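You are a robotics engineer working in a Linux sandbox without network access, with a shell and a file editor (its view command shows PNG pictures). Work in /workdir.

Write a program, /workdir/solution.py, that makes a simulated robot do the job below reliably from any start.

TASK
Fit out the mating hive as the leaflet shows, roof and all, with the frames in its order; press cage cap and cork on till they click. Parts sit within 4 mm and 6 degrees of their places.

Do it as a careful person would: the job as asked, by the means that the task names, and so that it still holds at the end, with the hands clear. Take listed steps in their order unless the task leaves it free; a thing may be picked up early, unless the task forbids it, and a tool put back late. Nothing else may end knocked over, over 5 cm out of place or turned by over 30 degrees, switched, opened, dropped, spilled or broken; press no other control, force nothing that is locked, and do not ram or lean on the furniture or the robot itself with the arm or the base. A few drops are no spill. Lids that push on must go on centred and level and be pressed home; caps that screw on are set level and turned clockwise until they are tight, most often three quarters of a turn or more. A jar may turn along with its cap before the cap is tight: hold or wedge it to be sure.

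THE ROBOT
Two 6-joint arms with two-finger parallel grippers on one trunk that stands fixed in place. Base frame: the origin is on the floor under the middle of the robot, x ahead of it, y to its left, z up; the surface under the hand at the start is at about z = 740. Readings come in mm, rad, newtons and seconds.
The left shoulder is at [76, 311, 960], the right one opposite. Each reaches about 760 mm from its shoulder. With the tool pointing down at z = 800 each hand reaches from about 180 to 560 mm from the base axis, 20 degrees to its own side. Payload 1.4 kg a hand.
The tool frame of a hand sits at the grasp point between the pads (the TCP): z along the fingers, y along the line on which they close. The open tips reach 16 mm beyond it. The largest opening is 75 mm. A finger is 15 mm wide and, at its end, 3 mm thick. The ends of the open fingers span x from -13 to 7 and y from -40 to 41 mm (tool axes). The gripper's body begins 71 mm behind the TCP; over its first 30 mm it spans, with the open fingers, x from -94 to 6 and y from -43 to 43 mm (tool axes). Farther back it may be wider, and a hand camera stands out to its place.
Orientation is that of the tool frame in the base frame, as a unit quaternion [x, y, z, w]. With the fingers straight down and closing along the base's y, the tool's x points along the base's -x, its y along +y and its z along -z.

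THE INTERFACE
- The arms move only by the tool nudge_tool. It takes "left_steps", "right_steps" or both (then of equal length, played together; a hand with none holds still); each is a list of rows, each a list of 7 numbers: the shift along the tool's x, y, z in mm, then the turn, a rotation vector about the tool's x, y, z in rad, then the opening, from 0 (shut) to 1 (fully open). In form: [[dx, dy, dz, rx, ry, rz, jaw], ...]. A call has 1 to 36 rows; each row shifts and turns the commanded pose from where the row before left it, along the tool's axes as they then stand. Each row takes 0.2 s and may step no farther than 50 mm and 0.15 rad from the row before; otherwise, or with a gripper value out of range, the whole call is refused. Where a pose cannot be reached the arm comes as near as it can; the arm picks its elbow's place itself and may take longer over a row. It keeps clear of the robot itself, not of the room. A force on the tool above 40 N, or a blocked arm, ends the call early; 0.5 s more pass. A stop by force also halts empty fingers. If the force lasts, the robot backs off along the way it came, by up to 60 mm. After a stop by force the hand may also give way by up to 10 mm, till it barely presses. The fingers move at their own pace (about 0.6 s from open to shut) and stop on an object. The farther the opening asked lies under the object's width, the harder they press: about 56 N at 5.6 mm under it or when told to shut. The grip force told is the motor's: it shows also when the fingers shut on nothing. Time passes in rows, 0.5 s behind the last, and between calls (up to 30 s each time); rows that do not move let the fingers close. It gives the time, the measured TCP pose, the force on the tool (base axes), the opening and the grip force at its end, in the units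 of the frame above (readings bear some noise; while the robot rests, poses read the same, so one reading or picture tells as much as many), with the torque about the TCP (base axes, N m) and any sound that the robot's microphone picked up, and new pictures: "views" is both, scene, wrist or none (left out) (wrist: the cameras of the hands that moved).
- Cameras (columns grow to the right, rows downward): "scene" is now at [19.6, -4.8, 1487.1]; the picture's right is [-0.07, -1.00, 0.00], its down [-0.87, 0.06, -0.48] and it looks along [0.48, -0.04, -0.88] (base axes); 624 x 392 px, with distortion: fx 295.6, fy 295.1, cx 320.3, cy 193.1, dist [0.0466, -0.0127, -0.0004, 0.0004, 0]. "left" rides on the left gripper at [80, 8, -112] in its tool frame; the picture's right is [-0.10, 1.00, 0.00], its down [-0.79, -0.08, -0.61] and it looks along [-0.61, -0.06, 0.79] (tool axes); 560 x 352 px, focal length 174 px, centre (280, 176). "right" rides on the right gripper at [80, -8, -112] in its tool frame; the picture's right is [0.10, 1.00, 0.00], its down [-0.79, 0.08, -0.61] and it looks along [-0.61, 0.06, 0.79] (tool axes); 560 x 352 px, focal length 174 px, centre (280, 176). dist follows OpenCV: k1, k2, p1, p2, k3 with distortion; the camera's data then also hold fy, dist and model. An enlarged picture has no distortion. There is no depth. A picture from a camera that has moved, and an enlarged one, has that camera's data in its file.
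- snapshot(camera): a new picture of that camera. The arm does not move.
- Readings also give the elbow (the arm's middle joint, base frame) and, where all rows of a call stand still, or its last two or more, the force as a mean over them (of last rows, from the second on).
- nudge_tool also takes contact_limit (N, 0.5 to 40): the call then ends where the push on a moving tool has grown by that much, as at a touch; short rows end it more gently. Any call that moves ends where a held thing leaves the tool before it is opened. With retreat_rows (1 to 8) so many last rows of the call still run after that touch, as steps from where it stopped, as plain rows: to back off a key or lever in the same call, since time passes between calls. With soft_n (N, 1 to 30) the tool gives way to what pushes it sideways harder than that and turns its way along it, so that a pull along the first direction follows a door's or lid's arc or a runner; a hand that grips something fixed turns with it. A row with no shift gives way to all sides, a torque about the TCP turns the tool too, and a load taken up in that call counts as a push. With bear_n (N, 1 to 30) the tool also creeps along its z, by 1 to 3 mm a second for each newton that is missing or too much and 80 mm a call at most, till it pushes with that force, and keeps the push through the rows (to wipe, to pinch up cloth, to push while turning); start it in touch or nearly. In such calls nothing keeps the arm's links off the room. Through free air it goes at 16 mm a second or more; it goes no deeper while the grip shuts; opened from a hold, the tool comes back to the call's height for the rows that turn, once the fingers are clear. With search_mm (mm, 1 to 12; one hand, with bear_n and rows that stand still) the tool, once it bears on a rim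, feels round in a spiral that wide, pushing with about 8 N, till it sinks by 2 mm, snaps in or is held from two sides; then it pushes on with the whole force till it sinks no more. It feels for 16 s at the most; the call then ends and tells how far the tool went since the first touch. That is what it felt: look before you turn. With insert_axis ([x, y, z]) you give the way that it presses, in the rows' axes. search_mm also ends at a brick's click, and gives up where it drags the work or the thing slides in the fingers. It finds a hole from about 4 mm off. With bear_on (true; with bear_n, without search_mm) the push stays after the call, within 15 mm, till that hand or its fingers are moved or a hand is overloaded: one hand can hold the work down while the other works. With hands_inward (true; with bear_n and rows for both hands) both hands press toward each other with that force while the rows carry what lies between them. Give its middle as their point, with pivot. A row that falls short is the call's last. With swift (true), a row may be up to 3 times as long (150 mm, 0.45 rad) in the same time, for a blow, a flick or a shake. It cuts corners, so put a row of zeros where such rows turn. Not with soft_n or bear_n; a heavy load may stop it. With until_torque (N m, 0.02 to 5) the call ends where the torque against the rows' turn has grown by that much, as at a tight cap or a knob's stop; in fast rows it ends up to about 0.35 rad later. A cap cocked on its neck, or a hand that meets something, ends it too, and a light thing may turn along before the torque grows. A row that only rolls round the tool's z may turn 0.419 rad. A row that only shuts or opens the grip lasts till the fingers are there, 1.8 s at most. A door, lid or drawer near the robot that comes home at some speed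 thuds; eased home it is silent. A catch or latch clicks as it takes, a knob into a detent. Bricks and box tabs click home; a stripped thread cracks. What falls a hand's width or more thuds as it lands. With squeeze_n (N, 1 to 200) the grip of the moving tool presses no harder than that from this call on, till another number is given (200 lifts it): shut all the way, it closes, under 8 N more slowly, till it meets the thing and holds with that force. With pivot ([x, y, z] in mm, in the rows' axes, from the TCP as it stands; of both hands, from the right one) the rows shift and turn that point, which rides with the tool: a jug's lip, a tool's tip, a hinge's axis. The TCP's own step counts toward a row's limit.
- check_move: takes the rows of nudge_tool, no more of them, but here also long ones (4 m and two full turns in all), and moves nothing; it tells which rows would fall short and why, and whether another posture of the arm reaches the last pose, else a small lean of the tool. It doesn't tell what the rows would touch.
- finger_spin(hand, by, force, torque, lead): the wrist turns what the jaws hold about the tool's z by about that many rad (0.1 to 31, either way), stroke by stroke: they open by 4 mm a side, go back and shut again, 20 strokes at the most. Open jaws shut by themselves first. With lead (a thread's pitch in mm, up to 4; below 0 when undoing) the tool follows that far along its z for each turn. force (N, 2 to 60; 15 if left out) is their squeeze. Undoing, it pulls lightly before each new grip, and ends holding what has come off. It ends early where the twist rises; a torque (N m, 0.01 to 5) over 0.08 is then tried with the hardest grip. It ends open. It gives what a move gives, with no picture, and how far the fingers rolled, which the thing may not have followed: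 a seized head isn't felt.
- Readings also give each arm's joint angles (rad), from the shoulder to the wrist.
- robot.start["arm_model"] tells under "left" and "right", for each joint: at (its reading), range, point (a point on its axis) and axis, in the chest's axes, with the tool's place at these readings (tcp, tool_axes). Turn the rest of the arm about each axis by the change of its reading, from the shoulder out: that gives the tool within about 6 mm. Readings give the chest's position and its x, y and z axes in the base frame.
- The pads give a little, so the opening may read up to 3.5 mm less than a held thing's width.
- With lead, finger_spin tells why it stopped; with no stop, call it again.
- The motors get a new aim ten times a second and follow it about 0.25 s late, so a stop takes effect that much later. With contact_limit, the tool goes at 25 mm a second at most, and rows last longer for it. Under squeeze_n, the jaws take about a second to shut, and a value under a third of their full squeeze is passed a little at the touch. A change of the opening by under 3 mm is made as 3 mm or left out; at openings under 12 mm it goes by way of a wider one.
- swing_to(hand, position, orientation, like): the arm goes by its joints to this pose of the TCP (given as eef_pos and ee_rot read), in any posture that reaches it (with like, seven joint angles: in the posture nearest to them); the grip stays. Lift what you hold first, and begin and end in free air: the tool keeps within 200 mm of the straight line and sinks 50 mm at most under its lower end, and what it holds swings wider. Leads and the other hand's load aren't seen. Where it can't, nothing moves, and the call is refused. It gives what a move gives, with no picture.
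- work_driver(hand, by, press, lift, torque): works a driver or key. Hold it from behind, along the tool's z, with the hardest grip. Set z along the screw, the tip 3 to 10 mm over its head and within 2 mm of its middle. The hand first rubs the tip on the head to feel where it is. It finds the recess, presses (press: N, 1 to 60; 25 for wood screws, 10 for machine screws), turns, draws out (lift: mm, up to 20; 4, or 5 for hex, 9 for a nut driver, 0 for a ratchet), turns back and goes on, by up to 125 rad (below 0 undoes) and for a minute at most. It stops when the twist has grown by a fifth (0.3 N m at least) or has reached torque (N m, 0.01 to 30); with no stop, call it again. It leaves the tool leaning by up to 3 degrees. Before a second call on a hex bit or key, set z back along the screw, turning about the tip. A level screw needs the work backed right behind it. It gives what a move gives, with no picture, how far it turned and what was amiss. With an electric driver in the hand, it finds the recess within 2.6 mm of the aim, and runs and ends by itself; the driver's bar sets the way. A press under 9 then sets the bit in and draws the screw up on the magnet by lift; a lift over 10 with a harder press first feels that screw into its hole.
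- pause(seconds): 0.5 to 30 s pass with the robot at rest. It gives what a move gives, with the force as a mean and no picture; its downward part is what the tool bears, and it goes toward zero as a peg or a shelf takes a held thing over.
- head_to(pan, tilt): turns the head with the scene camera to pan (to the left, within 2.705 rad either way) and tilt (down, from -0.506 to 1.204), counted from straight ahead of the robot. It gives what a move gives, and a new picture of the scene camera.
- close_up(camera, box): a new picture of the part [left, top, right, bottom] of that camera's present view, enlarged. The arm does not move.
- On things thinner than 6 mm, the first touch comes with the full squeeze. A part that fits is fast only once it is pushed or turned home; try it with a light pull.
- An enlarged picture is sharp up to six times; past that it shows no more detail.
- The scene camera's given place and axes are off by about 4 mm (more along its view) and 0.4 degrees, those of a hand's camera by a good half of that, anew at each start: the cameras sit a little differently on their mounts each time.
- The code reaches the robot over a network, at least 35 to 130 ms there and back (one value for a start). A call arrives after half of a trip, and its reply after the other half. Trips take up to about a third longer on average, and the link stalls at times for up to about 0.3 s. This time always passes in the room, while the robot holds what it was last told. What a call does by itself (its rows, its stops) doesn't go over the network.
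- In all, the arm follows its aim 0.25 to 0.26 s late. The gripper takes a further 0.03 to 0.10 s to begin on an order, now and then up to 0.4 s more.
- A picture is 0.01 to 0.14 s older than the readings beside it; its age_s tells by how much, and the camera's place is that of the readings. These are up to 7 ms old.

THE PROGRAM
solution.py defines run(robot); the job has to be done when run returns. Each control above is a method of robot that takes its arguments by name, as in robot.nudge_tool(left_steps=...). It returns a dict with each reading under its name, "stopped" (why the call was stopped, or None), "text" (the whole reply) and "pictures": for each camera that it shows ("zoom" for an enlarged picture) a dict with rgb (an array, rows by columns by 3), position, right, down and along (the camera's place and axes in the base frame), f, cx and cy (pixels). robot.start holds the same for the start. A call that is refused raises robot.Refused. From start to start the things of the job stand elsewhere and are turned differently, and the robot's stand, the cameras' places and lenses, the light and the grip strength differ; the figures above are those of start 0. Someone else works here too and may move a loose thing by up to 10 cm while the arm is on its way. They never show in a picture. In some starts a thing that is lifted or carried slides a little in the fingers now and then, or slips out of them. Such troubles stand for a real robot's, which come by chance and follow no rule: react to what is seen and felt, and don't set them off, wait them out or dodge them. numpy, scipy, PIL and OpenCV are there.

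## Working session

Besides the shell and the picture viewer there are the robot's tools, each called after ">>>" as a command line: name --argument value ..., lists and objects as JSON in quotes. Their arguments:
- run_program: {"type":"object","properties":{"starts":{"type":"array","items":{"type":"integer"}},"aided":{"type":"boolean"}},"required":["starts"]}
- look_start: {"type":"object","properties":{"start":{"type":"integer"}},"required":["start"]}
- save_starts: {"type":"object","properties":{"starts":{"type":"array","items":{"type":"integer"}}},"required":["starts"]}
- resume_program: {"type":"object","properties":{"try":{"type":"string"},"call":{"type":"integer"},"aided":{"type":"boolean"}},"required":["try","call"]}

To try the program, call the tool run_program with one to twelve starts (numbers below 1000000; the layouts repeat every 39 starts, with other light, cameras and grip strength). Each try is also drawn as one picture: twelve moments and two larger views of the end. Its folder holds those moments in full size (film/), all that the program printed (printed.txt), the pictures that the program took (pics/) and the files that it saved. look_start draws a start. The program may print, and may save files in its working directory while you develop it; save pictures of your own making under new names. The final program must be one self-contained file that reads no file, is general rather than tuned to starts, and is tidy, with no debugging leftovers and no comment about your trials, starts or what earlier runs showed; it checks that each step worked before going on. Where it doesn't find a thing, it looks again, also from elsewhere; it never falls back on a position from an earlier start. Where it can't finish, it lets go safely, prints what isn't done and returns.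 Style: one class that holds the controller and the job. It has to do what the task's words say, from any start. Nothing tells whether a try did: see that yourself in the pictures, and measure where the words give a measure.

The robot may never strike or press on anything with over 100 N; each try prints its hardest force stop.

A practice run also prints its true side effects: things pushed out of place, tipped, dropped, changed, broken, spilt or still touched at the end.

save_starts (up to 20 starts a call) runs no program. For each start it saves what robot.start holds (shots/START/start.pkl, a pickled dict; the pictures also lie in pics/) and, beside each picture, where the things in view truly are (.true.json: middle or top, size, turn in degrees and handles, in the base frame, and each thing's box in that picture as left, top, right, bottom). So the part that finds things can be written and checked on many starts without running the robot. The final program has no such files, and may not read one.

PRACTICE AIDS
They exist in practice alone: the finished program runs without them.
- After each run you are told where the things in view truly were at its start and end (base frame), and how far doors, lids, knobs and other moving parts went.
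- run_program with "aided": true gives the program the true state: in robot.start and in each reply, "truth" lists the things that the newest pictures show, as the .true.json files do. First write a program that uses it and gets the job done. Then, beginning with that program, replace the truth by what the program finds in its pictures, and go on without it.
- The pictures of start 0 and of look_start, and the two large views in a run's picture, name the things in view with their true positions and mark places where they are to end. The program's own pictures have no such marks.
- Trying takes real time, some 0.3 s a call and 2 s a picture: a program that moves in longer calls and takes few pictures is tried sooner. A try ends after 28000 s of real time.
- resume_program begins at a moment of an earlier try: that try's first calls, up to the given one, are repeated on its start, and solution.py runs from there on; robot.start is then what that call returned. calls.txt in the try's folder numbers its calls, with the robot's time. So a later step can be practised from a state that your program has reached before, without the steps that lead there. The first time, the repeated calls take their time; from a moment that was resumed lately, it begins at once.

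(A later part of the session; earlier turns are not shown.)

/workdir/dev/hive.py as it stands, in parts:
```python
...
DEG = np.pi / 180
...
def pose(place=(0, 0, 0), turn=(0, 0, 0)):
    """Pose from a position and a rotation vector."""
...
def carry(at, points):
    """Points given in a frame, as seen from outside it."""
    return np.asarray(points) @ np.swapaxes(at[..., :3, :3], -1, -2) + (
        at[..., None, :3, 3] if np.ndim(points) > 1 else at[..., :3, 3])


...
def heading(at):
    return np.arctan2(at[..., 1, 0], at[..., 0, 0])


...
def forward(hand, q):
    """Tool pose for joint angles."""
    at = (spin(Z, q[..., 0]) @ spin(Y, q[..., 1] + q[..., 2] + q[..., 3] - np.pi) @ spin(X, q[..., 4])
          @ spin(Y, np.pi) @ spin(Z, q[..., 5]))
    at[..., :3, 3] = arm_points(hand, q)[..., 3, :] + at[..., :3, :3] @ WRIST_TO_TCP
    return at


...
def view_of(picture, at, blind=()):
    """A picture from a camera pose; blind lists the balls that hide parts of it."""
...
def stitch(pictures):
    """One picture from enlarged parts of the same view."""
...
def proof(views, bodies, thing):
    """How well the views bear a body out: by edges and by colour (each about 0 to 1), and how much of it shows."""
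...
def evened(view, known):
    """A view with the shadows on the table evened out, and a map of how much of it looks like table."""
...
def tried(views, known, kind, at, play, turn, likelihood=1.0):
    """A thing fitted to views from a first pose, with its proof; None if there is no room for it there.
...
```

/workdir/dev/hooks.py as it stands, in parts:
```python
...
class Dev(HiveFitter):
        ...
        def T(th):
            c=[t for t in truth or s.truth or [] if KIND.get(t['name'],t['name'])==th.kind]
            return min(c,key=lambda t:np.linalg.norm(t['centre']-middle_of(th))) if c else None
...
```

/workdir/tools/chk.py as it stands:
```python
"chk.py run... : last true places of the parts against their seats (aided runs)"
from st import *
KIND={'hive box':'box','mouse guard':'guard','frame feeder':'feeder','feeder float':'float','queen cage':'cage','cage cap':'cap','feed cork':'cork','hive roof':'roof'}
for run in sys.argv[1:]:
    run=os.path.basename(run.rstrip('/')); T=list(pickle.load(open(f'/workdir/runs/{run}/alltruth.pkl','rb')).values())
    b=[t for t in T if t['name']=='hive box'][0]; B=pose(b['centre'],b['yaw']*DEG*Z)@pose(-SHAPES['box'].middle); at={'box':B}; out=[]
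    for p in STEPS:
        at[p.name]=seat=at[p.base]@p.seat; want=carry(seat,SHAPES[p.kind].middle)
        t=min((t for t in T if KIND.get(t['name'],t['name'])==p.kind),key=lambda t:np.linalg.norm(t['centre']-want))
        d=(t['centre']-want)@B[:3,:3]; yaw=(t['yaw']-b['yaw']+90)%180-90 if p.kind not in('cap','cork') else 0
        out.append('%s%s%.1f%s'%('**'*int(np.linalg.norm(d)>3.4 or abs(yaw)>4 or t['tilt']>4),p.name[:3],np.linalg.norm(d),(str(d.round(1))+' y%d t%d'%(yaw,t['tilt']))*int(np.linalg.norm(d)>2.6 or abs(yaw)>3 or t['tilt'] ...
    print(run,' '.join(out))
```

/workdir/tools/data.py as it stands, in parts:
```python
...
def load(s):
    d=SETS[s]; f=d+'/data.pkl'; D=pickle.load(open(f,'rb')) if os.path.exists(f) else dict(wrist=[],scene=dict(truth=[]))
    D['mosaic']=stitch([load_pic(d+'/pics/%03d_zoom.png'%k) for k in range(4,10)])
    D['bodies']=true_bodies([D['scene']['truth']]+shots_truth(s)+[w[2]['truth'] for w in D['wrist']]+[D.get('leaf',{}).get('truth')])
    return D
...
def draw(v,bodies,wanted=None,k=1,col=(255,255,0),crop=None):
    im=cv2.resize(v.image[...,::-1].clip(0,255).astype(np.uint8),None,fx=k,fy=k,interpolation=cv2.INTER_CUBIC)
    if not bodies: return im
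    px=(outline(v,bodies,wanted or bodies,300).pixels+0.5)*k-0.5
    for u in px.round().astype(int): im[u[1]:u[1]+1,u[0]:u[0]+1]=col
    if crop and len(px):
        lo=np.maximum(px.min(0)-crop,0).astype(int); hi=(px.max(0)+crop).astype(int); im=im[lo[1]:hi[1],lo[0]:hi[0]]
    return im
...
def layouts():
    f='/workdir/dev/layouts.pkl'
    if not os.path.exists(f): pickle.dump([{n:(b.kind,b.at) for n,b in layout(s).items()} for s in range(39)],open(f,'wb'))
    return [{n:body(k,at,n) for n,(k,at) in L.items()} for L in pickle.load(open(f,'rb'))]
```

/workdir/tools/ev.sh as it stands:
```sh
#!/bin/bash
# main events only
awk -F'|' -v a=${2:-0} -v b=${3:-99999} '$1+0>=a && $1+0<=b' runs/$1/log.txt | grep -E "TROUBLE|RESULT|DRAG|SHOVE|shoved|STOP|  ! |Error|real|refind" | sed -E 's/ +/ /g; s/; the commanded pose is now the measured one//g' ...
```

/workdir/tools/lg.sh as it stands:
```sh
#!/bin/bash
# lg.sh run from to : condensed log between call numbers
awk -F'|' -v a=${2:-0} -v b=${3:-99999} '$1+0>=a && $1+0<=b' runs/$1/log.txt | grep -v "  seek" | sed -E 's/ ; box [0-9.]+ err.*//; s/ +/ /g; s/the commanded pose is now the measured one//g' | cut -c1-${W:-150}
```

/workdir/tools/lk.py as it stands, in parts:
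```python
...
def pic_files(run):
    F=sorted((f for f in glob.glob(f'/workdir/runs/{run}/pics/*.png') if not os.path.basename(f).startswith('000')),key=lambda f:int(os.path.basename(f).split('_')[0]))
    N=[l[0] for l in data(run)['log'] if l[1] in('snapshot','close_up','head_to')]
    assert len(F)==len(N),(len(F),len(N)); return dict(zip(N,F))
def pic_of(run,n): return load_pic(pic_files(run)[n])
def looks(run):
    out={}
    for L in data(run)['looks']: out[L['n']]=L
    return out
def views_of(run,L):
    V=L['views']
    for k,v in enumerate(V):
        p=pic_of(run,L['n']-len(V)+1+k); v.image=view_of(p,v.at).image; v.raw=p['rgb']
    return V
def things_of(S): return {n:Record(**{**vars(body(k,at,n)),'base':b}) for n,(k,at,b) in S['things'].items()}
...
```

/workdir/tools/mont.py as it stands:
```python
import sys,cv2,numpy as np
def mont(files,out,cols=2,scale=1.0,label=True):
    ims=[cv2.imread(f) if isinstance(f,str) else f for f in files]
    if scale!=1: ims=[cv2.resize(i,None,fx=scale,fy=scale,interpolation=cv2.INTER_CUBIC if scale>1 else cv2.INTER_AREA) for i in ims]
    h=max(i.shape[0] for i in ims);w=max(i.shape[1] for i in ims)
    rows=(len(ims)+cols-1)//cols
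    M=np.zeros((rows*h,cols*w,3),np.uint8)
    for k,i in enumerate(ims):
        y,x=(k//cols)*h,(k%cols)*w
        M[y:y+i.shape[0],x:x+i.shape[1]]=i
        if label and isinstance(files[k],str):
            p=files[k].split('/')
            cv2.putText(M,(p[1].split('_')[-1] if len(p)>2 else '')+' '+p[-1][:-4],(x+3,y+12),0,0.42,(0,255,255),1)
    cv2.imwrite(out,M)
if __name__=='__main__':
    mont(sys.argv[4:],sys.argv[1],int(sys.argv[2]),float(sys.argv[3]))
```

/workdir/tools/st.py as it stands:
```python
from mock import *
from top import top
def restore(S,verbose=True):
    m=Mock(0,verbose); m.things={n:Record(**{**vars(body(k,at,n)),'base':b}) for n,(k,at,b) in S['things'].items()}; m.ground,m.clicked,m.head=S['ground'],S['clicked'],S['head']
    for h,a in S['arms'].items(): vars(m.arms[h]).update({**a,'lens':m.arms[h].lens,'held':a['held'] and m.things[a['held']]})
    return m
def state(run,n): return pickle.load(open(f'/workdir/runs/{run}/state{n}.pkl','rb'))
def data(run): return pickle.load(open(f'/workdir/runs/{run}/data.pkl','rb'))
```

```bash
cd /workdir/tools && python3 chk.py ../runs/035* 2>&1 | cut -c1-260; cd ..; for r in 164 166 167 168 173 174 175 178; do echo == $r; W=110 tools/ev.sh 035_start$r | grep -vE "RESULT.*True|heard: snap|refind" | sed -E 's/^[0-9]+\|//' | cut -c1-70 | tr '\n' ';' | cut -c1-1300; echo; done
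```

```text
035_start164 lan0.3 gua0.7 fou1.2 bro1.1 sec2.0 hon0.7 fee1.0 flo3.0[ 2.4 -1.4  1. ] y0 t0 cro1.4 cag0.7 cor2.3 cap0.9 roo1.2
035_start166 lan1.6 gua0.5 fou1.6 bro1.5 sec0.6 hon0.9 fee2.0 flo2.1 cro2.2 cag2.3 cor2.0 cap2.4 roo1.4
035_start167 lan1.0 gua0.8 fou0.5 bro0.5 sec0.5 hon1.3 fee1.3 flo2.8[-1.9 -1.8  1. ] y1 t0 cro1.6 cag0.6 cor2.8[-0.8 -2.7  0.5] y0 t0 cap0.8 roo1.0
035_start168 lan0.7 gua0.7 fou0.8 bro1.2 sec2.2 hon0.6 fee1.0 flo1.5 cro2.2 cag2.3 cor2.6[ 1.8 -1.9  0.5] y0 t0 cap2.0 roo1.2
035_start173 lan0.8 gua0.8 fou1.3 bro1.6 sec2.1 hon1.5 fee1.6 **flo3.8[-1.   3.6  1. ] y0 t0 cro1.7 cag0.5 cor1.2 cap0.7 roo1.3
035_start174 lan0.3 gua1.2 fou0.7 bro1.9 sec0.7 hon0.7 fee0.7 flo1.4 cro1.2 cag2.8[ 2.8 -0.5  0. ] y0 t0 cor1.3 cap2.9[ 2.8 -0.5  0.5] y0 t0 roo2.1
035_start175 lan0.4 gua1.3 fou0.8 bro1.5 sec1.4 hon0.9 fee1.6 flo1.7 cro0.7 cag0.2 cor1.5 cap0.6 roo0.7
035_start178 lan1.6 gua1.2 fou1.0 bro1.0 sec1.7 hon1.6 fee1.4 flo3.4[-3.2  0.5  1. ] y1 t0 cro2.1 cag1.9 cor2.4 cap2.0 roo1.9
== 164
66 SHOVE landing board left rake [9 103 0] [-30];66 STOP float [410 -660 740];153 shoved [0 0 0] [0];153 SHOVE landing board left rake [9 103 0] [-30];153 STOP float [310 60 740];201 shoved [0 0 0] [0];201 SHOVE landing board left rake [9 103 0] [-30];272 shoved [-5 106 0] [-4];272 SHOVE landing board left rake [-72 -10 0] [1];354 shoved [-71 -4 0] [8];354 DRAG box [0 20 0 0 0 -36];387 STOP feeder [430 380 740];441 STOP cork [390 -660 740];492 DRAG box [-60 0 0 0 0 -12];519 STOP landing board [330 -60 740];573 STOP landing board [330 440 740];687 STOP guard [625 447 744];1136 SHOVE roof right [36 -6 0] [19];1184 shoved [0 -1 0] [0];1184 SHOVE roof right [36 -6 0] [19];1203 shoved [0 0 0] [0];1203 SHOVE roof right [43 -5 0] [23];1224 shoved [0 0 0] [0];1224 SHOVE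 roof right [43 -5 0] [23];1246 shoved [0 0 0] [0];1246 SHOVE roof right [43 -5 0] [23];1268 shoved [0 0 0] [0];1268 SHOVE roof right [43 -5 0] [23];1290 shoved [0 0 0] [0];1290 SHOVE roof right rake [18 -81 0] [18];1359 shoved [16 -79 0] [12];1740 real 1920 cpu 246;

== 166
242 TROUBLE nothing is seen of the float;1143 STOP landing board [430 -620 740];1202 STOP cap [390 -320 740];1244 DRAG box [100 -20 0 0 0 -24];1365 STOP guard [425 373 744];1478 STOP foundation frame [430 400 740];1566 STOP brood frame [370 20 740];1666 STOP second brood frame [390 40 740];1765 STOP honey frame [390 40 740];1912 STOP float [390 -640 740];2023 RESULT float False [0 -5.5 0] [0 0 0.3];2082 STOP crown board [330 -600 740];2172 STOP cage [290 -20 740];2266 STOP cork [330 -480 740];2496 real 3106 cpu 959;

== 167
93 STOP landing board [390 -520 740];186 DRAG box [-20 -60 0 0 0 -72];226 STOP float [370 520 740];273 STOP float [450 240 740];334 DRAG rack [20 180 0 0 0 0];390 STOP feeder [510 160 740];435 SHOVE cage left rake [-1 10 0] [-9];497 shoved [-4 10 0] [-4];497 DRAG rack [20 20 0 0 0 0];544 SHOVE cage left rake [-2 -22 0] [0];612 shoved [3 -16 0] [1];612 STOP roof [550 -440 740];665 ! nudge_tool stopped in row 1 (right hand): the held thing left th;666 TROUBLE the right arm was stopped in row 1 (right hand): the held ;688 SHOVE cage left rake [10 12 0] [22];772 shoved [8 14 0] [24];772 STOP cage [530 500 740];818 STOP feeder [550 260 740];872 STOP feeder [570 280 740];917 STOP feeder [230 560 740];967 STOP guard [721 360 744];1030 STOP float [590 280 740];1087 DRAG box [80 160 0 0 0 -168];1140 SHOVE cork right rake [27 -14 0] [-61];1140 STOP float [390 -160 740];1209 shoved [1 1 0] [0];1209 STOP float [270 -520 740];1282 DRAG box [80 160 0 0 0 -24];1341 STOP cap [510 -160 740];1387 DRAG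 box [-120 -100 0 0 0 -60];1421 DRAG rack [-40 -180 0 0 0 0];1456 STOP landing board [490 -80 740];1550 STOP guard [570 109 744];2061 RESULT float False [-1.5 -5.5 0] [0 0 0.1];2207 STOP cork [490 500 740];2380 RESULT crown board False [-2.2 -2 0] [0 0 -1];2490 real 3034 cpu 775;

== 168
165 STOP float [410 -660 740];241 STOP cap [450 -280 740];288 DRAG box [-180 20 0 0 0 0];326 STOP cage [530 -620 740];373 STOP cork [350 -620 740];410 DRAG box [40 -80 0 0 0 -48];443 DRAG box [0 20 0 0 0 12];704 TROUBLE the foundation frame doesn't go in;1051 SHOVE roof right [25 -5 0] [13];1098 shoved [21 3 0] [7];1098 SHOVE roof right [11 -1 0] [5];1112 shoved [12 4 0] [5];1112 SHOVE roof right [5 0 0] [1];1127 shoved [15 1 0] [2];1127 SHOVE roof right [-7 -100 0] [0];1147 shoved [-3 -105 0] [1];1466 real 1832 cpu 327;

== 173
56 SHOVE landing board left [30 -33 0] [-25];134 shoved [28 -12 0] [-15];134 DRAG box [0 -20 0 0 0 132];187 DRAG box [-20 20 0 0 0 24];216 SHOVE feeder left [0 -8 0] [0];253 shoved [0 -7 0] [0];253 STOP cork [510 -560 740];309 STOP landing board [350 440 740];755 SHOVE feeder right rake [-2 1 0] [-1];830 shoved [-3 10 0] [-2];830 STOP feeder [350 -580 740];935 SHOVE roof right [-2 69 0] [-14];975 shoved [9 74 0] [-8];975 SHOVE roof right [0 50 0] [-17];992 shoved [17 52 0] [-10];1358 real 1600 cpu 222;

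== 174
39 SHOVE landing board left rake [-16 -34 0] [-28];39 STOP float [470 480 740];122 shoved [0 0 0] [0];122 SHOVE landing board left rake [-16 -34 0] [-28];191 shoved [-11 -61 0] [-6];191 SHOVE landing board left rake [-6 9 0] [14];255 shoved [-9 8 0] [10];255 STOP feeder [350 540 740];297 SHOVE landing board left rake [-42 31 0] [30];367 shoved [-48 24 0] [26];367 STOP cork [450 -200 740];415 STOP cap [490 -560 740];459 DRAG box [-200 80 0 0 0 96];499 STOP landing board [390 -120 740];618 STOP cork [410 -560 740];685 STOP guard [717 535 744];727 STOP guard [525 -113 744];1164 SHOVE roof right [-5 71 0] [21];1212 shoved [2 92 0] [13];1212 SHOVE roof right [-24 104 0] [6];1229 shoved [-27 100 0] [8];1229 SHOVE roof right [18 19 0] [3];1244 shoved [22 16 0] [1];1244 SHOVE roof right rake [-44 -29 0] [7];1316 shoved [-45 -27 0] [4];1644 STOP roof [430 -500 740];1762 real 2010 cpu 299;

== 175
40 SHOVE guard left [46 27 0] [43];92 shoved [49 26 0] [30];92 SHOVE guard left [6 3 0] [10];118 shoved [1 0 0] [3];118 SHOVE guard left [6 6 0] [9];142 shoved [4 5 0] [6];142 STOP guard [330 529 744];195 STOP float [450 520 740];241 DRAG box [-140 60 0 0 0 -144];282 STOP landing board [390 -140 740];403 STOP guard [377 585 744];905 RESULT crown board False [3.5 2.1 0] [0 0 1.1];1103 TROUBLE the roof isn't between the fingers;1199 real 1417 cpu 176;

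== 178
49 SHOVE guard left [-58 94 0] [0];103 shoved [-47 76 0] [-5];103 SHOVE guard left [7 8 0] [-3];129 shoved [8 9 0] [0];129 STOP float [470 160 740];184 DRAG box [-100 40 0 0 0 84];222 STOP landing board [330 -140 740];268 STOP landing board [330 -140 740];340 ! nudge_tool stopped in row 8 (right hand): the held thing left th;341 TROUBLE the right arm was stopped in row 8 (right hand): the held ;359 STOP landing board [550 -560 740];462 STOP guard [657 555 744];523 STOP guard [537 545 744];971 SHOVE roof right [11 84 0] [-7];1019 shoved [12 91 0] [-6];1019 SHOVE roof right [-2 28 0] [0];1033 shoved [2 30 0] [1];1033 SHOVE roof right [8 -5 0] [0];1049 shoved [16 -5 0] [0];1049 SHOVE roof right [66 -20 0] [-22];1070 shoved [71 -22 0] [-21];1236 SHOVE cork right [17 25 0] [-20];1278 shoved [13 19 0] [-16];1419 RESULT crown board False [1.7 2 0] [0 0 -0.6];1572 real 1822 cpu 221;
```

```bash
cd /workdir; grep -E "seek|SURVEY|TROUBLE" runs/035_start166/log.txt | sed -E 's/ +/ /g' | cut -c1-170 | sed -n '11,24p;56,66p'; grep -h "RESULT float" runs/035*/log.txt;  grep -h -B1 "RESULT float" runs/035*/log.txt | grep look | cut -c1-150; ls runs/035_start166/pics | head -30 | tr '\n' ' '
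```

```text
9|10 seek parts blo 0.74 
9|10 seek guard 0.75 err[-6.1 -0.3 1.3] tilt 60/60 ; cork 0.63 err[-5.6 -2.5 0] ; landing b 0.54 err[-4.9 -0.9 0] ; cage 0.53 err[-5.2 0.3 0.5] ; ?float 0.34 err[-5.6 -0.
13|35 seek ?rack 0.25 err[-4.8 -0.1 0]
13|35 seek ?cap 0.25 ; ?float 0.23 err[314.7 481.1 0]
18|54 seek ?rack 0.21 err[-4.6 0.1 0]
18|54 seek cap 0.54 rel[-5.1 1.2 -0.5] TRUE[32.7 130.1 0.5] y121 ; ?float 0.31 err[-5.6 -0.7 0]
21|67 seek ?float 0.28 err[-5.6 -0.7 0]
21|67 seek ?rack 0.17 err[-4.7 0 0]
25|107 seek ?float 0.32 err[-5.6 -0.7 0]
25|107 seek ?rack 0.18 err[-4.9 0 0]
29|145 seek ?float 0.30 err[-5.6 -0.7 0]
29|145 seek rack 0.24 err[-4.6 0.2 0]
29|145 seek feeder 0.72 err[-5.5 -0.2 0]
32|167 seek ?float 0.28 err[-5.6 -0.7 0]
168|898 seek ?float 0.33 err[-5.4 -1 0]
171|915 seek ?float 0.33 err[-5.3 -1.1 0]
180|942 SURVEY
187|942 seek ?float 0.39 err[-5.3 -1.1 0]
190|953 seek ?float 0.31 err[-5.3 -1.1 0]
193|969 seek ?float 0.29 err[-5.2 -1.2 0]
197|1008 seek ?float 0.34 err[-5.2 -1.2 0]
201|1037 seek ?float 0.35 err[-5.2 -1.1 0]
204|1067 seek ?float 0.30 err[-5.2 -1.1 0]
207|1084 seek ?float 0.33 err[-5.5 -1 0]
211|1122 seek float 0.40 err[-5.2 -1.1 0]
875|1430 RESULT float True [2.2 -1.5 0] [0 0 -0.2]
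837|2023 RESULT float False [0 -5.5 0] [0 0 0.3]
886|2076 RESULT float True [0.1 -1.5 0] [0 0 -0.1]
1190|2061 RESULT float False [-1.5 -5.5 0] [0 0 0.1]
1236|2107 RESULT float True [0.7 -1.1 0] [0 0 0.1]
787|1193 RESULT float True [1.5 -1.6 0] [0 0 0.1]
687|1053 RESULT float True [0.7 -2.7 0] [0 0 0.2]
885|1372 RESULT float True [-1.3 -1.8 0] [0 0 0.1]
601|849 RESULT float True [0.9 1.9 0] [0 0 -0.2]
767|1128 RESULT float True [-0.8 -0.3 0] [0 0 0.1]
875|1430   look r [0.7 -0.3 0.1]  0.64  float 0.54 rel[-0.2 0.9 -1] TRUE[76.6 -1.4 41.5] y-180
837|2023   look r [0.5 -0.2 0.8]  0.58  float 0.48 rel[1.1 0.2 -1] TRUE[74.1 3.2 41.5] y0
886|2076   look r [-0.1 -1.5 -0.5]  0.60  float 0.46 rel[0.3 0.8 -1] TRUE[73.7 1.8 41.5] y-1
1190|2061   look l [0.7 -0.7 0.2]  0.73  float 0.63 rel[0.6 -1 -1] TRUE[72 -2.5 41.5] y179
1236|2107   look l [0.6 1.4 -0.2]  0.76  float 0.68 rel[2.2 -0.1 -1] TRUE[73.1 -1.6 41.5] y-179
787|1193   look r [-1.1 1 1.6]  0.68  float 0.57 rel[-0.7 0.1 -1] TRUE[73.4 0.8 41.5] y179
687|1053   look r [-0.1 0 0.6]  0.65  float 0.58 rel[0.6 0.9 -1] TRUE[73.2 3.6 41.5] y-180
885|1372   look l [0.6 1 -0.1]  0.74  float 0.67 rel[1.4 1.5 -1] TRUE[75 0.5 41.5] y-179
601|849   look l [-1.5 -0.3 -1]  0.75  float 0.62 rel[1.8 0.2 -1] TRUE[73.7 0.4 41.5] y0
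767|1128   look l [-0.6 0.1 -1.3]  0.75  float 0.68 rel[2.3 0 -1] TRUE[71 0.5 41.5] y0
000_left.json 000_left.png 000_right.json 000_right.png 000_scene.json 000_scene.png 004_scene.json 004_scene.png 005_zoom.json 005_zoom.png 006_zoom.json 006_zoom.png 007_zoom.json 007_zoom.png 008_zoom.json 008_zoom.png 009_zoom.json 009_zoom.png 010_zoom.json 010_zoom.png 013_left.json 013_left.png 014_left.json 014_left.png 015_zoom.json 015_zoom.png 019_right.json 019_right.png 020_right.json 020_right.png 
```

```bash
cd /workdir; grep -n "SHOVE roof" runs/035_start164/log.txt | head -2; W=150 tools/lg.sh 035_start164 0 9999 | awk '/SHOVE roof/{c++} c>=1 && c<=3' | head -30; cat tools/chk.py
```

```text
300:705|1136 SHOVE roof right  [36 -6 0] [19]
305:716|1184 SHOVE roof right  [36 -6 0] [19]
705|1136 SHOVE roof right [36 -6 0] [19]
708|1169 look r [-2 3.7 1.5] 0.61 roof 0.52 err[2.4 0.6 0]
710|1172 settle 4.4>1.4/1
716|1184 look r [1.2 2.2 -1.3] 0.64 roof 0.60 err[0.9 -0.6 0]
716|1184 shoved [0 -1 0] [0]
716|1184 SHOVE roof right [36 -6 0] [19]
718|1188 look r [-1.9 1.9 0.3] 0.62 roof 0.53 err[2.5 0.3 0]
720|1191 settle 3.7>1.5/1
726|1203 look r [0.7 0.2 -1.8] 0.63 roof 0.59 err[1.1 -0.7 0]
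726|1203 shoved [0 0 0] [0]
726|1203 SHOVE roof right [43 -5 0] [23]
728|1206 look r [-1.2 2 0.6] 0.61 roof 0.52 err[2.7 0 0]
730|1210 settle 3.8>1.0/1
737|1224 look r [-0.3 -1 -1.9] 0.65 roof 0.61 err[0.8 -0.8 0]
737|1224 shoved [0 0 0] [0]
"chk.py run... : last true places of the parts against their seats (aided runs)"
from st import *
KIND={'hive box':'box','mouse guard':'guard','frame feeder':'feeder','feeder float':'float','queen cage':'cage','cage cap':'cap','feed cork':'cork','hive roof':'roof'}
for run in sys.argv[1:]:
    run=os.path.basename(run.rstrip('/')); T=list(pickle.load(open(f'/workdir/runs/{run}/alltruth.pkl','rb')).values())
    b=[t for t in T if t['name']=='hive box'][0]; B=pose(b['centre'],b['yaw']*DEG*Z)@pose(-SHAPES['box'].middle); at={'box':B}; out=[]
    for p in STEPS:
        at[p.name]=seat=at[p.base]@p.seat; want=carry(seat,SHAPES[p.kind].middle)
        t=min((t for t in T if KIND.get(t['name'],t['name'])==p.kind),key=lambda t:np.linalg.norm(t['centre']-want))
        d=(t['centre']-want)@B[:3,:3]; yaw=(t['yaw']-b['yaw']+90)%180-90 if p.kind not in('cap','cork') else 0
        out.append('%s%s%.1f%s'%('**'*int(np.linalg.norm(d)>3.4 or abs(yaw)>4 or t['tilt']>4),p.name[:3],np.linalg.norm(d),(str(d.round(1))+' y%d t%d'%(yaw,t['tilt']))*int(np.linalg.norm(d)>2.6 or abs(yaw)>3 or t['tilt']>3)))
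    print(run,' '.join(out))
```

```bash
cd /workdir; for f in runs/03[45]*/log.txt; do grep -B9 "RESULT float" $f | grep -E "look.*float" | tail -2 | sed -E 's/.*float [0-9.]+ (rel[^;]*).*/\1/' | tr '\n' '|'; echo; done | cut -c1-150
```

```text
rel[-3.3 0.3 -1.9] tilt 8/8 TRUE[69.1 -0.1 55.5] y-180 |rel[-0.9 0.8 -1] TRUE[74.7 -0.5 41.5] y-179|
rel[0.2 -1.5 -0.8] tilt 1/2 TRUE[73.3 -0.4 82.5] y0 |rel[-0.2 0.9 -1] TRUE[72.5 -1.1 41.5] y0|
rel[0.4 -0.4 -0.6] tilt 1/1 TRUE[73.4 -0.5 61.5] y0 |rel[1.2 2.1 -1] TRUE[73.8 2.3 41.5] y0|
rel[0.5 -1.3 -0.9] tilt 2/2 TRUE[73.5 1.2 58.5] y0 |rel[0.4 1 -1] TRUE[73.5 -0.3 41.5] y0|

rel[-0.4 -0.7 -0.1] TRUE[75.8 1.5 51.5] y-3 |rel[1.7 0.4 -1] TRUE[74.8 1.4 41.5] y-1|
rel[1.2 -3.2 0.7] tilt 1/2 TRUE[74.1 0 69.5] y-180 |rel[1 1.7 -1] TRUE[72.8 -1.8 41.5] y-180|
rel[0.3 -2.8 0.6] tilt 4/1 TRUE[72.5 1.6 47.5] y179 |rel[-0.2 0.9 -1] TRUE[76.6 -1.4 41.5] y-180|
rel[0.4 -1.2 -0.6] tilt 2/1 TRUE[74.1 0.9 58.5] y0 |rel[0.3 0.8 -1] TRUE[73.7 1.8 41.5] y-1|
rel[1.1 -0.3 -0.9] tilt 2/0 TRUE[72.3 -0.5 59.5] y179 |rel[2.2 -0.1 -1] TRUE[73.1 -1.6 41.5] y-179|
rel[0.4 0.2 -1.1] tilt 2/1 TRUE[74.1 0.1 59.5] y-180 |rel[-0.7 0.1 -1] TRUE[73.4 0.8 41.5] y179|
rel[0.7 -0.9 -0.7] tilt 3/1 TRUE[73.8 1.4 53.5] y-180 |rel[0.6 0.9 -1] TRUE[73.2 3.6 41.5] y-180|
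rel[1.6 1.3 -1.2] tilt 1/0 TRUE[73 0.5 59.5] y-180 |rel[1.4 1.5 -1] TRUE[75 0.5 41.5] y-179|
rel[1.1 1.1 -0.3] tilt 2/0 TRUE[72 -1.1 60.5] y0 |rel[1.8 0.2 -1] TRUE[73.7 0.4 41.5] y0|
rel[2.7 0 -1.6] tilt 1/0 TRUE[71 0.5 47.5] y0 |rel[2.3 0 -1] TRUE[71 0.5 41.5] y0|
```

```bash
cd /workdir/tools; python3 lk.py 1.0 035_start164:708,716,718,726; python3 - <<'E'
import pickle,numpy as np
from data import *
D=pickle.load(open('../runs/035_start164/data.pkl','rb'))
for n,c,A,t in D['log']:
    if 708<=n<=716: a=A['right']; print(n,c,'aim',forward('right',a[0])[:3,3].round(),'at',forward('right',a[1])[:3,3].round(),a[6])
L=[l for l in D['looks'] if l['n']==708][0]; print(L['post']['things']['roof'][1][:3,3],heading(L['post']['things']['roof'][1])/DEG,forward('right',A['right'][1])[:3,:3])
E
```

```text
708 snapshot aim [ 507. -560.  834.] at [ 508. -568.  848.] None
709 nudge_tool aim [ 507. -568.  792.] at [ 510. -574.  806.] [-0.7, -1.9, 3.3]
710 nudge_tool aim [ 514. -567.  802.] at [ 512. -572.  807.] [-0.4, -0.3, 2.8]
711 nudge_tool aim [ 512. -569.  784.] at [ 512. -573.  794.] [-1.3, -1.3, 3.8]
712 nudge_tool aim [ 615. -613.  798.] at [ 614. -617.  812.] [-11.2, 6.5, 3.1]
713 swing_to aim [ 615. -613.  798.] at [ 615. -618.  813.] [1.6, -0.9, -0.6]
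714 nudge_tool aim [ 608. -618.  887.] at [ 603. -614.  858.] [-0.4, 1.1, -5.5]
715 snapshot aim [ 608. -618.  887.] at [ 603. -614.  858.] None
716 close_up aim [ 608. -618.  887.] at [ 603. -614.  858.] None
[ 626.37 -457.37  740.  ] 90.89836577335377 [[-1.   -0.02  0.01]
 [-0.02  1.    0.01]
 [-0.02  0.01 -1.  ]]
```

View /tmp/m.png

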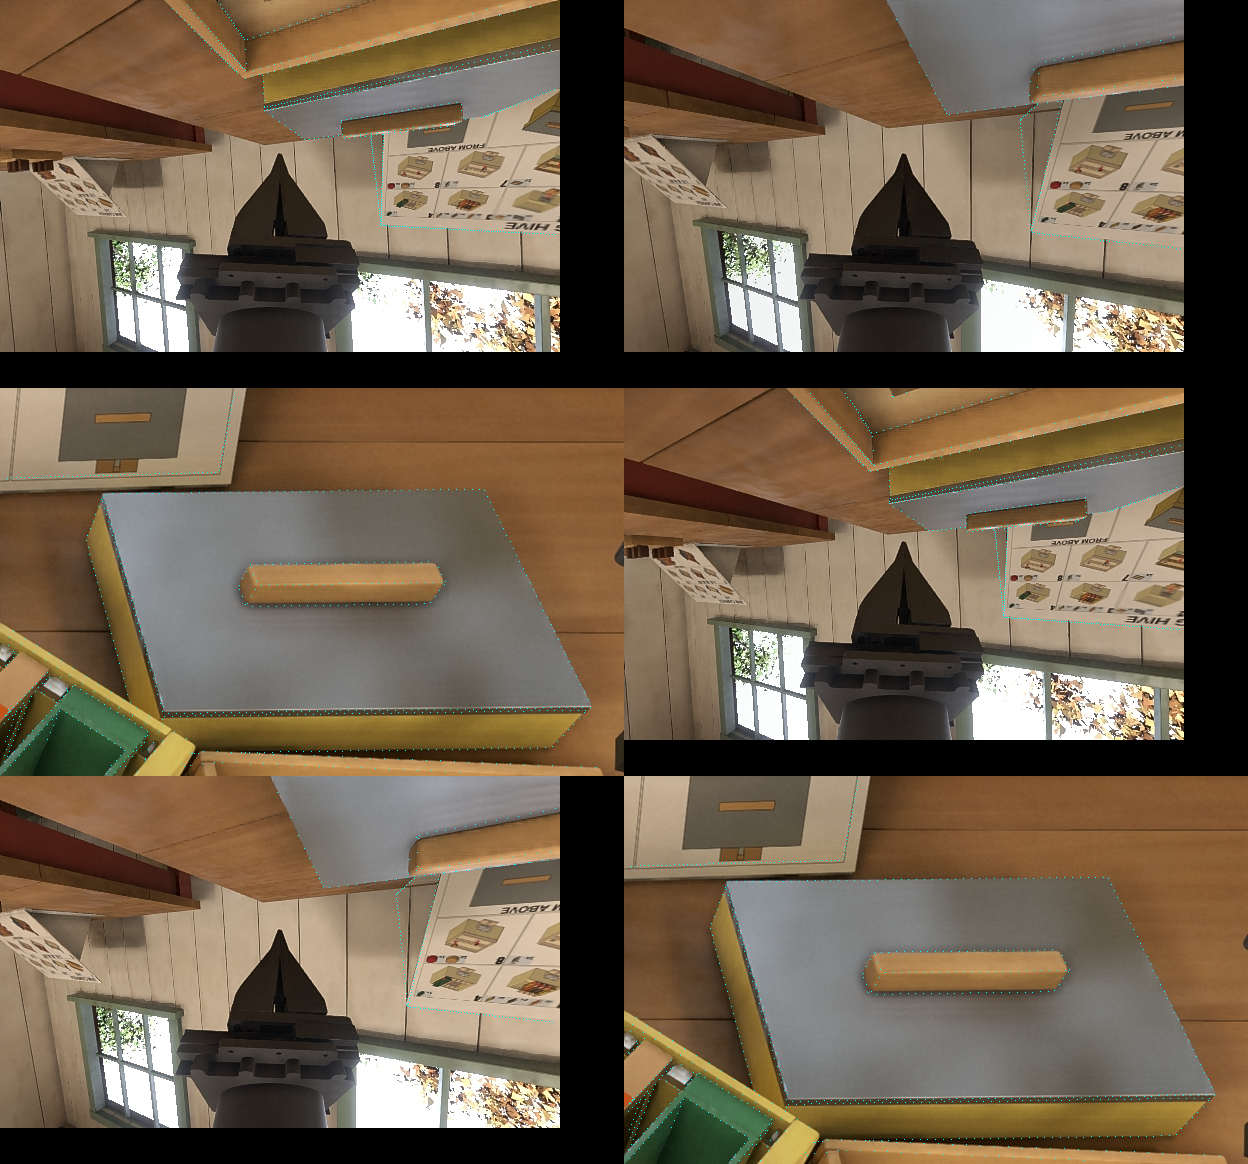

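```bash
cd /workdir/tools; python3 - <<'E'
import pickle,numpy as np
from data import *
for run,a0,a1,h in (('035_start164',708,716,'right'),('035_start164',730,737,'right')):
  D=pickle.load(open('../runs/%s/data.pkl'%run,'rb'))
  L=[l for l in D['looks'] if l['n']<=a0][-1]; e=L['post']['arms'][h]['error']; off=e[:6]+e[6:12]
  print((off/DEG).round(1))
  for n,c,A,t in D['log']:
    if a0<=n<a1-1: a=A[h]; T=forward(h,a[1]+off); print(n,c,'tip',carry(T,16*Z).round(),'z',T[:3,2].round(2),'q',(a[1]/DEG).round(1),'aim-q',((a[0]-a[1])/DEG).round(1),'sag',(a[4]/DEG).round(1))
E
```

```text
[ 0.5  1.1 -1.3  0.9 -1.5  1.1]
708 snapshot tip [ 522. -572.  833.] z [ 0.76 -0.25 -0.6 ] q [-35.4  32.6 109.8 -15.1  15.   -2.6] aim-q [ 0.4  1.3  0.9 -1.3  0.4  1.1] sag [ 0.   0.  -0.  -0.1 -0.1 -0.1]
709 nudge_tool tip [ 524. -579.  791.] z [ 0.76 -0.26 -0.59] q [-35.5  39.4 110.6 -23.3  14.3  -3.7] aim-q [ 0.6  1.4  0.8 -1.3 -0.6 -0.6] sag [ 0.   0.  -0.  -0.1 -0.1 -0.1]
710 nudge_tool tip [ 527. -577.  792.] z [ 0.77 -0.26 -0.59] q [-35.4  39.4 110.7 -23.9  14.8  -3.2] aim-q [ 0.2  0.9  0.4 -1.4  0.9  0.8] sag [ 0.   0.  -0.  -0.1 -0.1 -0.1]
711 nudge_tool tip [ 527. -578.  779.] z [ 0.77 -0.27 -0.59] q [-35.3  41.6 110.7 -26.1  14.2  -3. ] aim-q [ 0.4  1.3  0.2 -0.7 -0.5  0.9] sag [ 0.   0.  -0.  -0.1 -0.1 -0.1]
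712 nudge_tool tip [ 629. -621.  797.] z [ 0.8  -0.28 -0.53] q [-32.9  57.5  76.3 -11.6  12.4  -1.5] aim-q [ 0.4  1.8 -1.6  1.4 -0.5  0.9] sag [ 0.   0.  -0.  -0.1 -0.1 -0.1]
713 swing_to tip [ 630. -622.  798.] z [ 0.8  -0.28 -0.53] q [-32.9  57.6  76.  -11.5  12.4  -1.6] aim-q [ 0.4  1.8 -1.2  1.4 -0.5  1. ] sag [ 0.   0.  -0.  -0.1 -0.1 -0.1]
714 nudge_tool tip [ 618. -618.  843.] z [ 0.79 -0.28 -0.54] q [-33.2  50.2  78.4  -5.7  12.6  -2. ] aim-q [-0.2 -2.2 -1.4  1.4  0.7 -0.9] sag [ 0.   0.  -0.  -0.1 -0.1 -0.1]
[ 0.8  0.7 -0.8  1.3 -1.7  1.9]
730 nudge_tool tip [ 527. -577.  794.] z [ 0.77 -0.25 -0.59] q [-35.9  39.7 109.9 -23.7  15.6  -3.6] aim-q [-0.3  0.8  0.4 -1.5  0.9  0.6] sag [-0.  -0.2 -0.  -0.  -0.1 -0. ]
731 nudge_tool tip [ 528. -577.  781.] z [ 0.77 -0.26 -0.59] q [-35.6  41.7 109.9 -25.6  14.7  -3.6] aim-q [ 0.3  1.5  0.2 -1.1 -0.5  0.3] sag [-0.  -0.2 -0.  -0.  -0.1 -0. ]
732 nudge_tool tip [ 642. -624.  797.] z [ 0.8  -0.28 -0.54] q [-32.8  60.8  69.6  -8.3  12.5  -1.8] aim-q [ 0.4  3.6 -5.1  3.4 -0.4  0.9] sag [-0.  -0.2 -0.  -0.  -0.1 -0. ]
733 nudge_tool tip [ 648. -627.  797.] z [ 0.79 -0.28 -0.54] q [-32.8  62.6  66.   -6.4  12.4  -1.7] aim-q [ 0.4  1.7 -1.5  1.5 -0.3  0.8] sag [-0.  -0.2 -0.  -0.  -0.1 -0. ]
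734 swing_to tip [ 648. -627.  798.] z [ 0.79 -0.28 -0.54] q [-32.8  62.5  66.   -6.3  12.5  -1.8] aim-q [ 0.4  1.9 -1.5  1.4 -0.4  0.9] sag [-0.  -0.2 -0.  -0.  -0.1 -0. ]
735 nudge_tool tip [ 637. -623.  843.] z [ 0.79 -0.27 -0.55] q [-33.   55.1  68.8  -0.9  12.8  -2.3] aim-q [-0.3 -2.5 -1.4  1.5  0.5 -0.7] sag [-0.  -0.2 -0.  -0.  -0.1 -0. ]
```

```bash
cd /workdir/tools; export OMP_NUM_THREADS=1; cat lk.py; python3 - <<'E'
from lk import *
run='035_start166'; LL=looks(run); ims=[]
W=layouts()[10]; f=W['float']; f.at=pose([-5.5,-.7,0])@f.at
for n in sorted(LL)[:9]:
    L=LL[n]; v=views_of(run,L)[0]; B=list(things_of(L['post']).values()); p=proof([v],B+[f],f)
    print(n,L['hand'],v.at[:3,3].round(),'e%.2f c%.2f s%.2f'%(p.edges,p.colour,p.share))
    if p.share>.3: ims.append(draw(v,B+[f],[f],k=2,crop=40))
P=sorted(pic_files(run)); H=L['post']['head']
sharp=view_of(stitch([pic_of(run,n) for n in P[1:7]]),H.at,H.blind); sharp.table=H.table
t=tried([sharp],B,'float',f.at,on_table,DEG); print(t.proof); ims.append(draw(sharp,B+[t],[t],k=3,crop=60))
t=tried([evened(sharp,B)],B,'float',f.at,on_table,DEG); print(t.proof)
mont(ims,'/tmp/m.png',3)
E
```

```text
"lk.py k run:n,n ... : recorded looks with the fitted outlines (k = enlargement; negative = no outlines)"
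from st import *
@cache
def pic_files(run):
    F=sorted((f for f in glob.glob(f'/workdir/runs/{run}/pics/*.png') if not os.path.basename(f).startswith('000')),key=lambda f:int(os.path.basename(f).split('_')[0]))
    N=[l[0] for l in data(run)['log'] if l[1] in('snapshot','close_up','head_to')]
    assert len(F)==len(N),(len(F),len(N)); return dict(zip(N,F))
def pic_of(run,n): return load_pic(pic_files(run)[n])
def looks(run):
    out={}
    for L in data(run)['looks']: out[L['n']]=L
    return out
def views_of(run,L):
    V=L['views']
    for k,v in enumerate(V):
        p=pic_of(run,L['n']-len(V)+1+k); v.image=view_of(p,v.at).image; v.raw=p['rgb']
    return V
def things_of(S): return {n:Record(**{**vars(body(k,at,n)),'base':b}) for n,(k,at,b) in S['things'].items()}
if __name__=='__main__':
    ims=[]; k=float(sys.argv[1])
    for a in sys.argv[2:]:
        run,ns=a.split(':'); LL=looks(run)
        for n in ns.split(','):
            L=LL[int(n)]
            for v in views_of(run,L): v.image=v.raw.astype(np.float32); ims.append(draw(v,list(things_of(L['post']).values()) if k>0 else [],k=abs(k)))
    mont(ims,'/tmp/m.png',2)
11 left [466. 369. 971.] e0.04 c0.07 s0.85
12 left [468. 368. 972.] e0.05 c0.05 s0.83
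16 right [ 427. -416. 1006.] e0.32 c0.29 s0.96
17 right [ 427. -416. 1006.] e0.31 c0.32 s0.95
20 right [ 306. -192. 1049.] e0.36 c0.24 s1.00
24 left [ 203.  192. 1044.] e0.30 c0.31 s1.00
28 right [ 252. -334. 1025.] e0.34 c0.26 s1.00
31 right [ 302.    8. 1095.] e0.32 c0.20 s0.99
35 left [430. 295. 936.] e0.00 c0.00 s0.00
namespace(edges=np.float64(0.41773074658977205), colour=np.float64(0.2680043524764734), share=np.float64(1.0))
namespace(edges=np.float64(0.5083537034594481), colour=np.float64(0.44416459247387585), share=np.float64(1.0))
```

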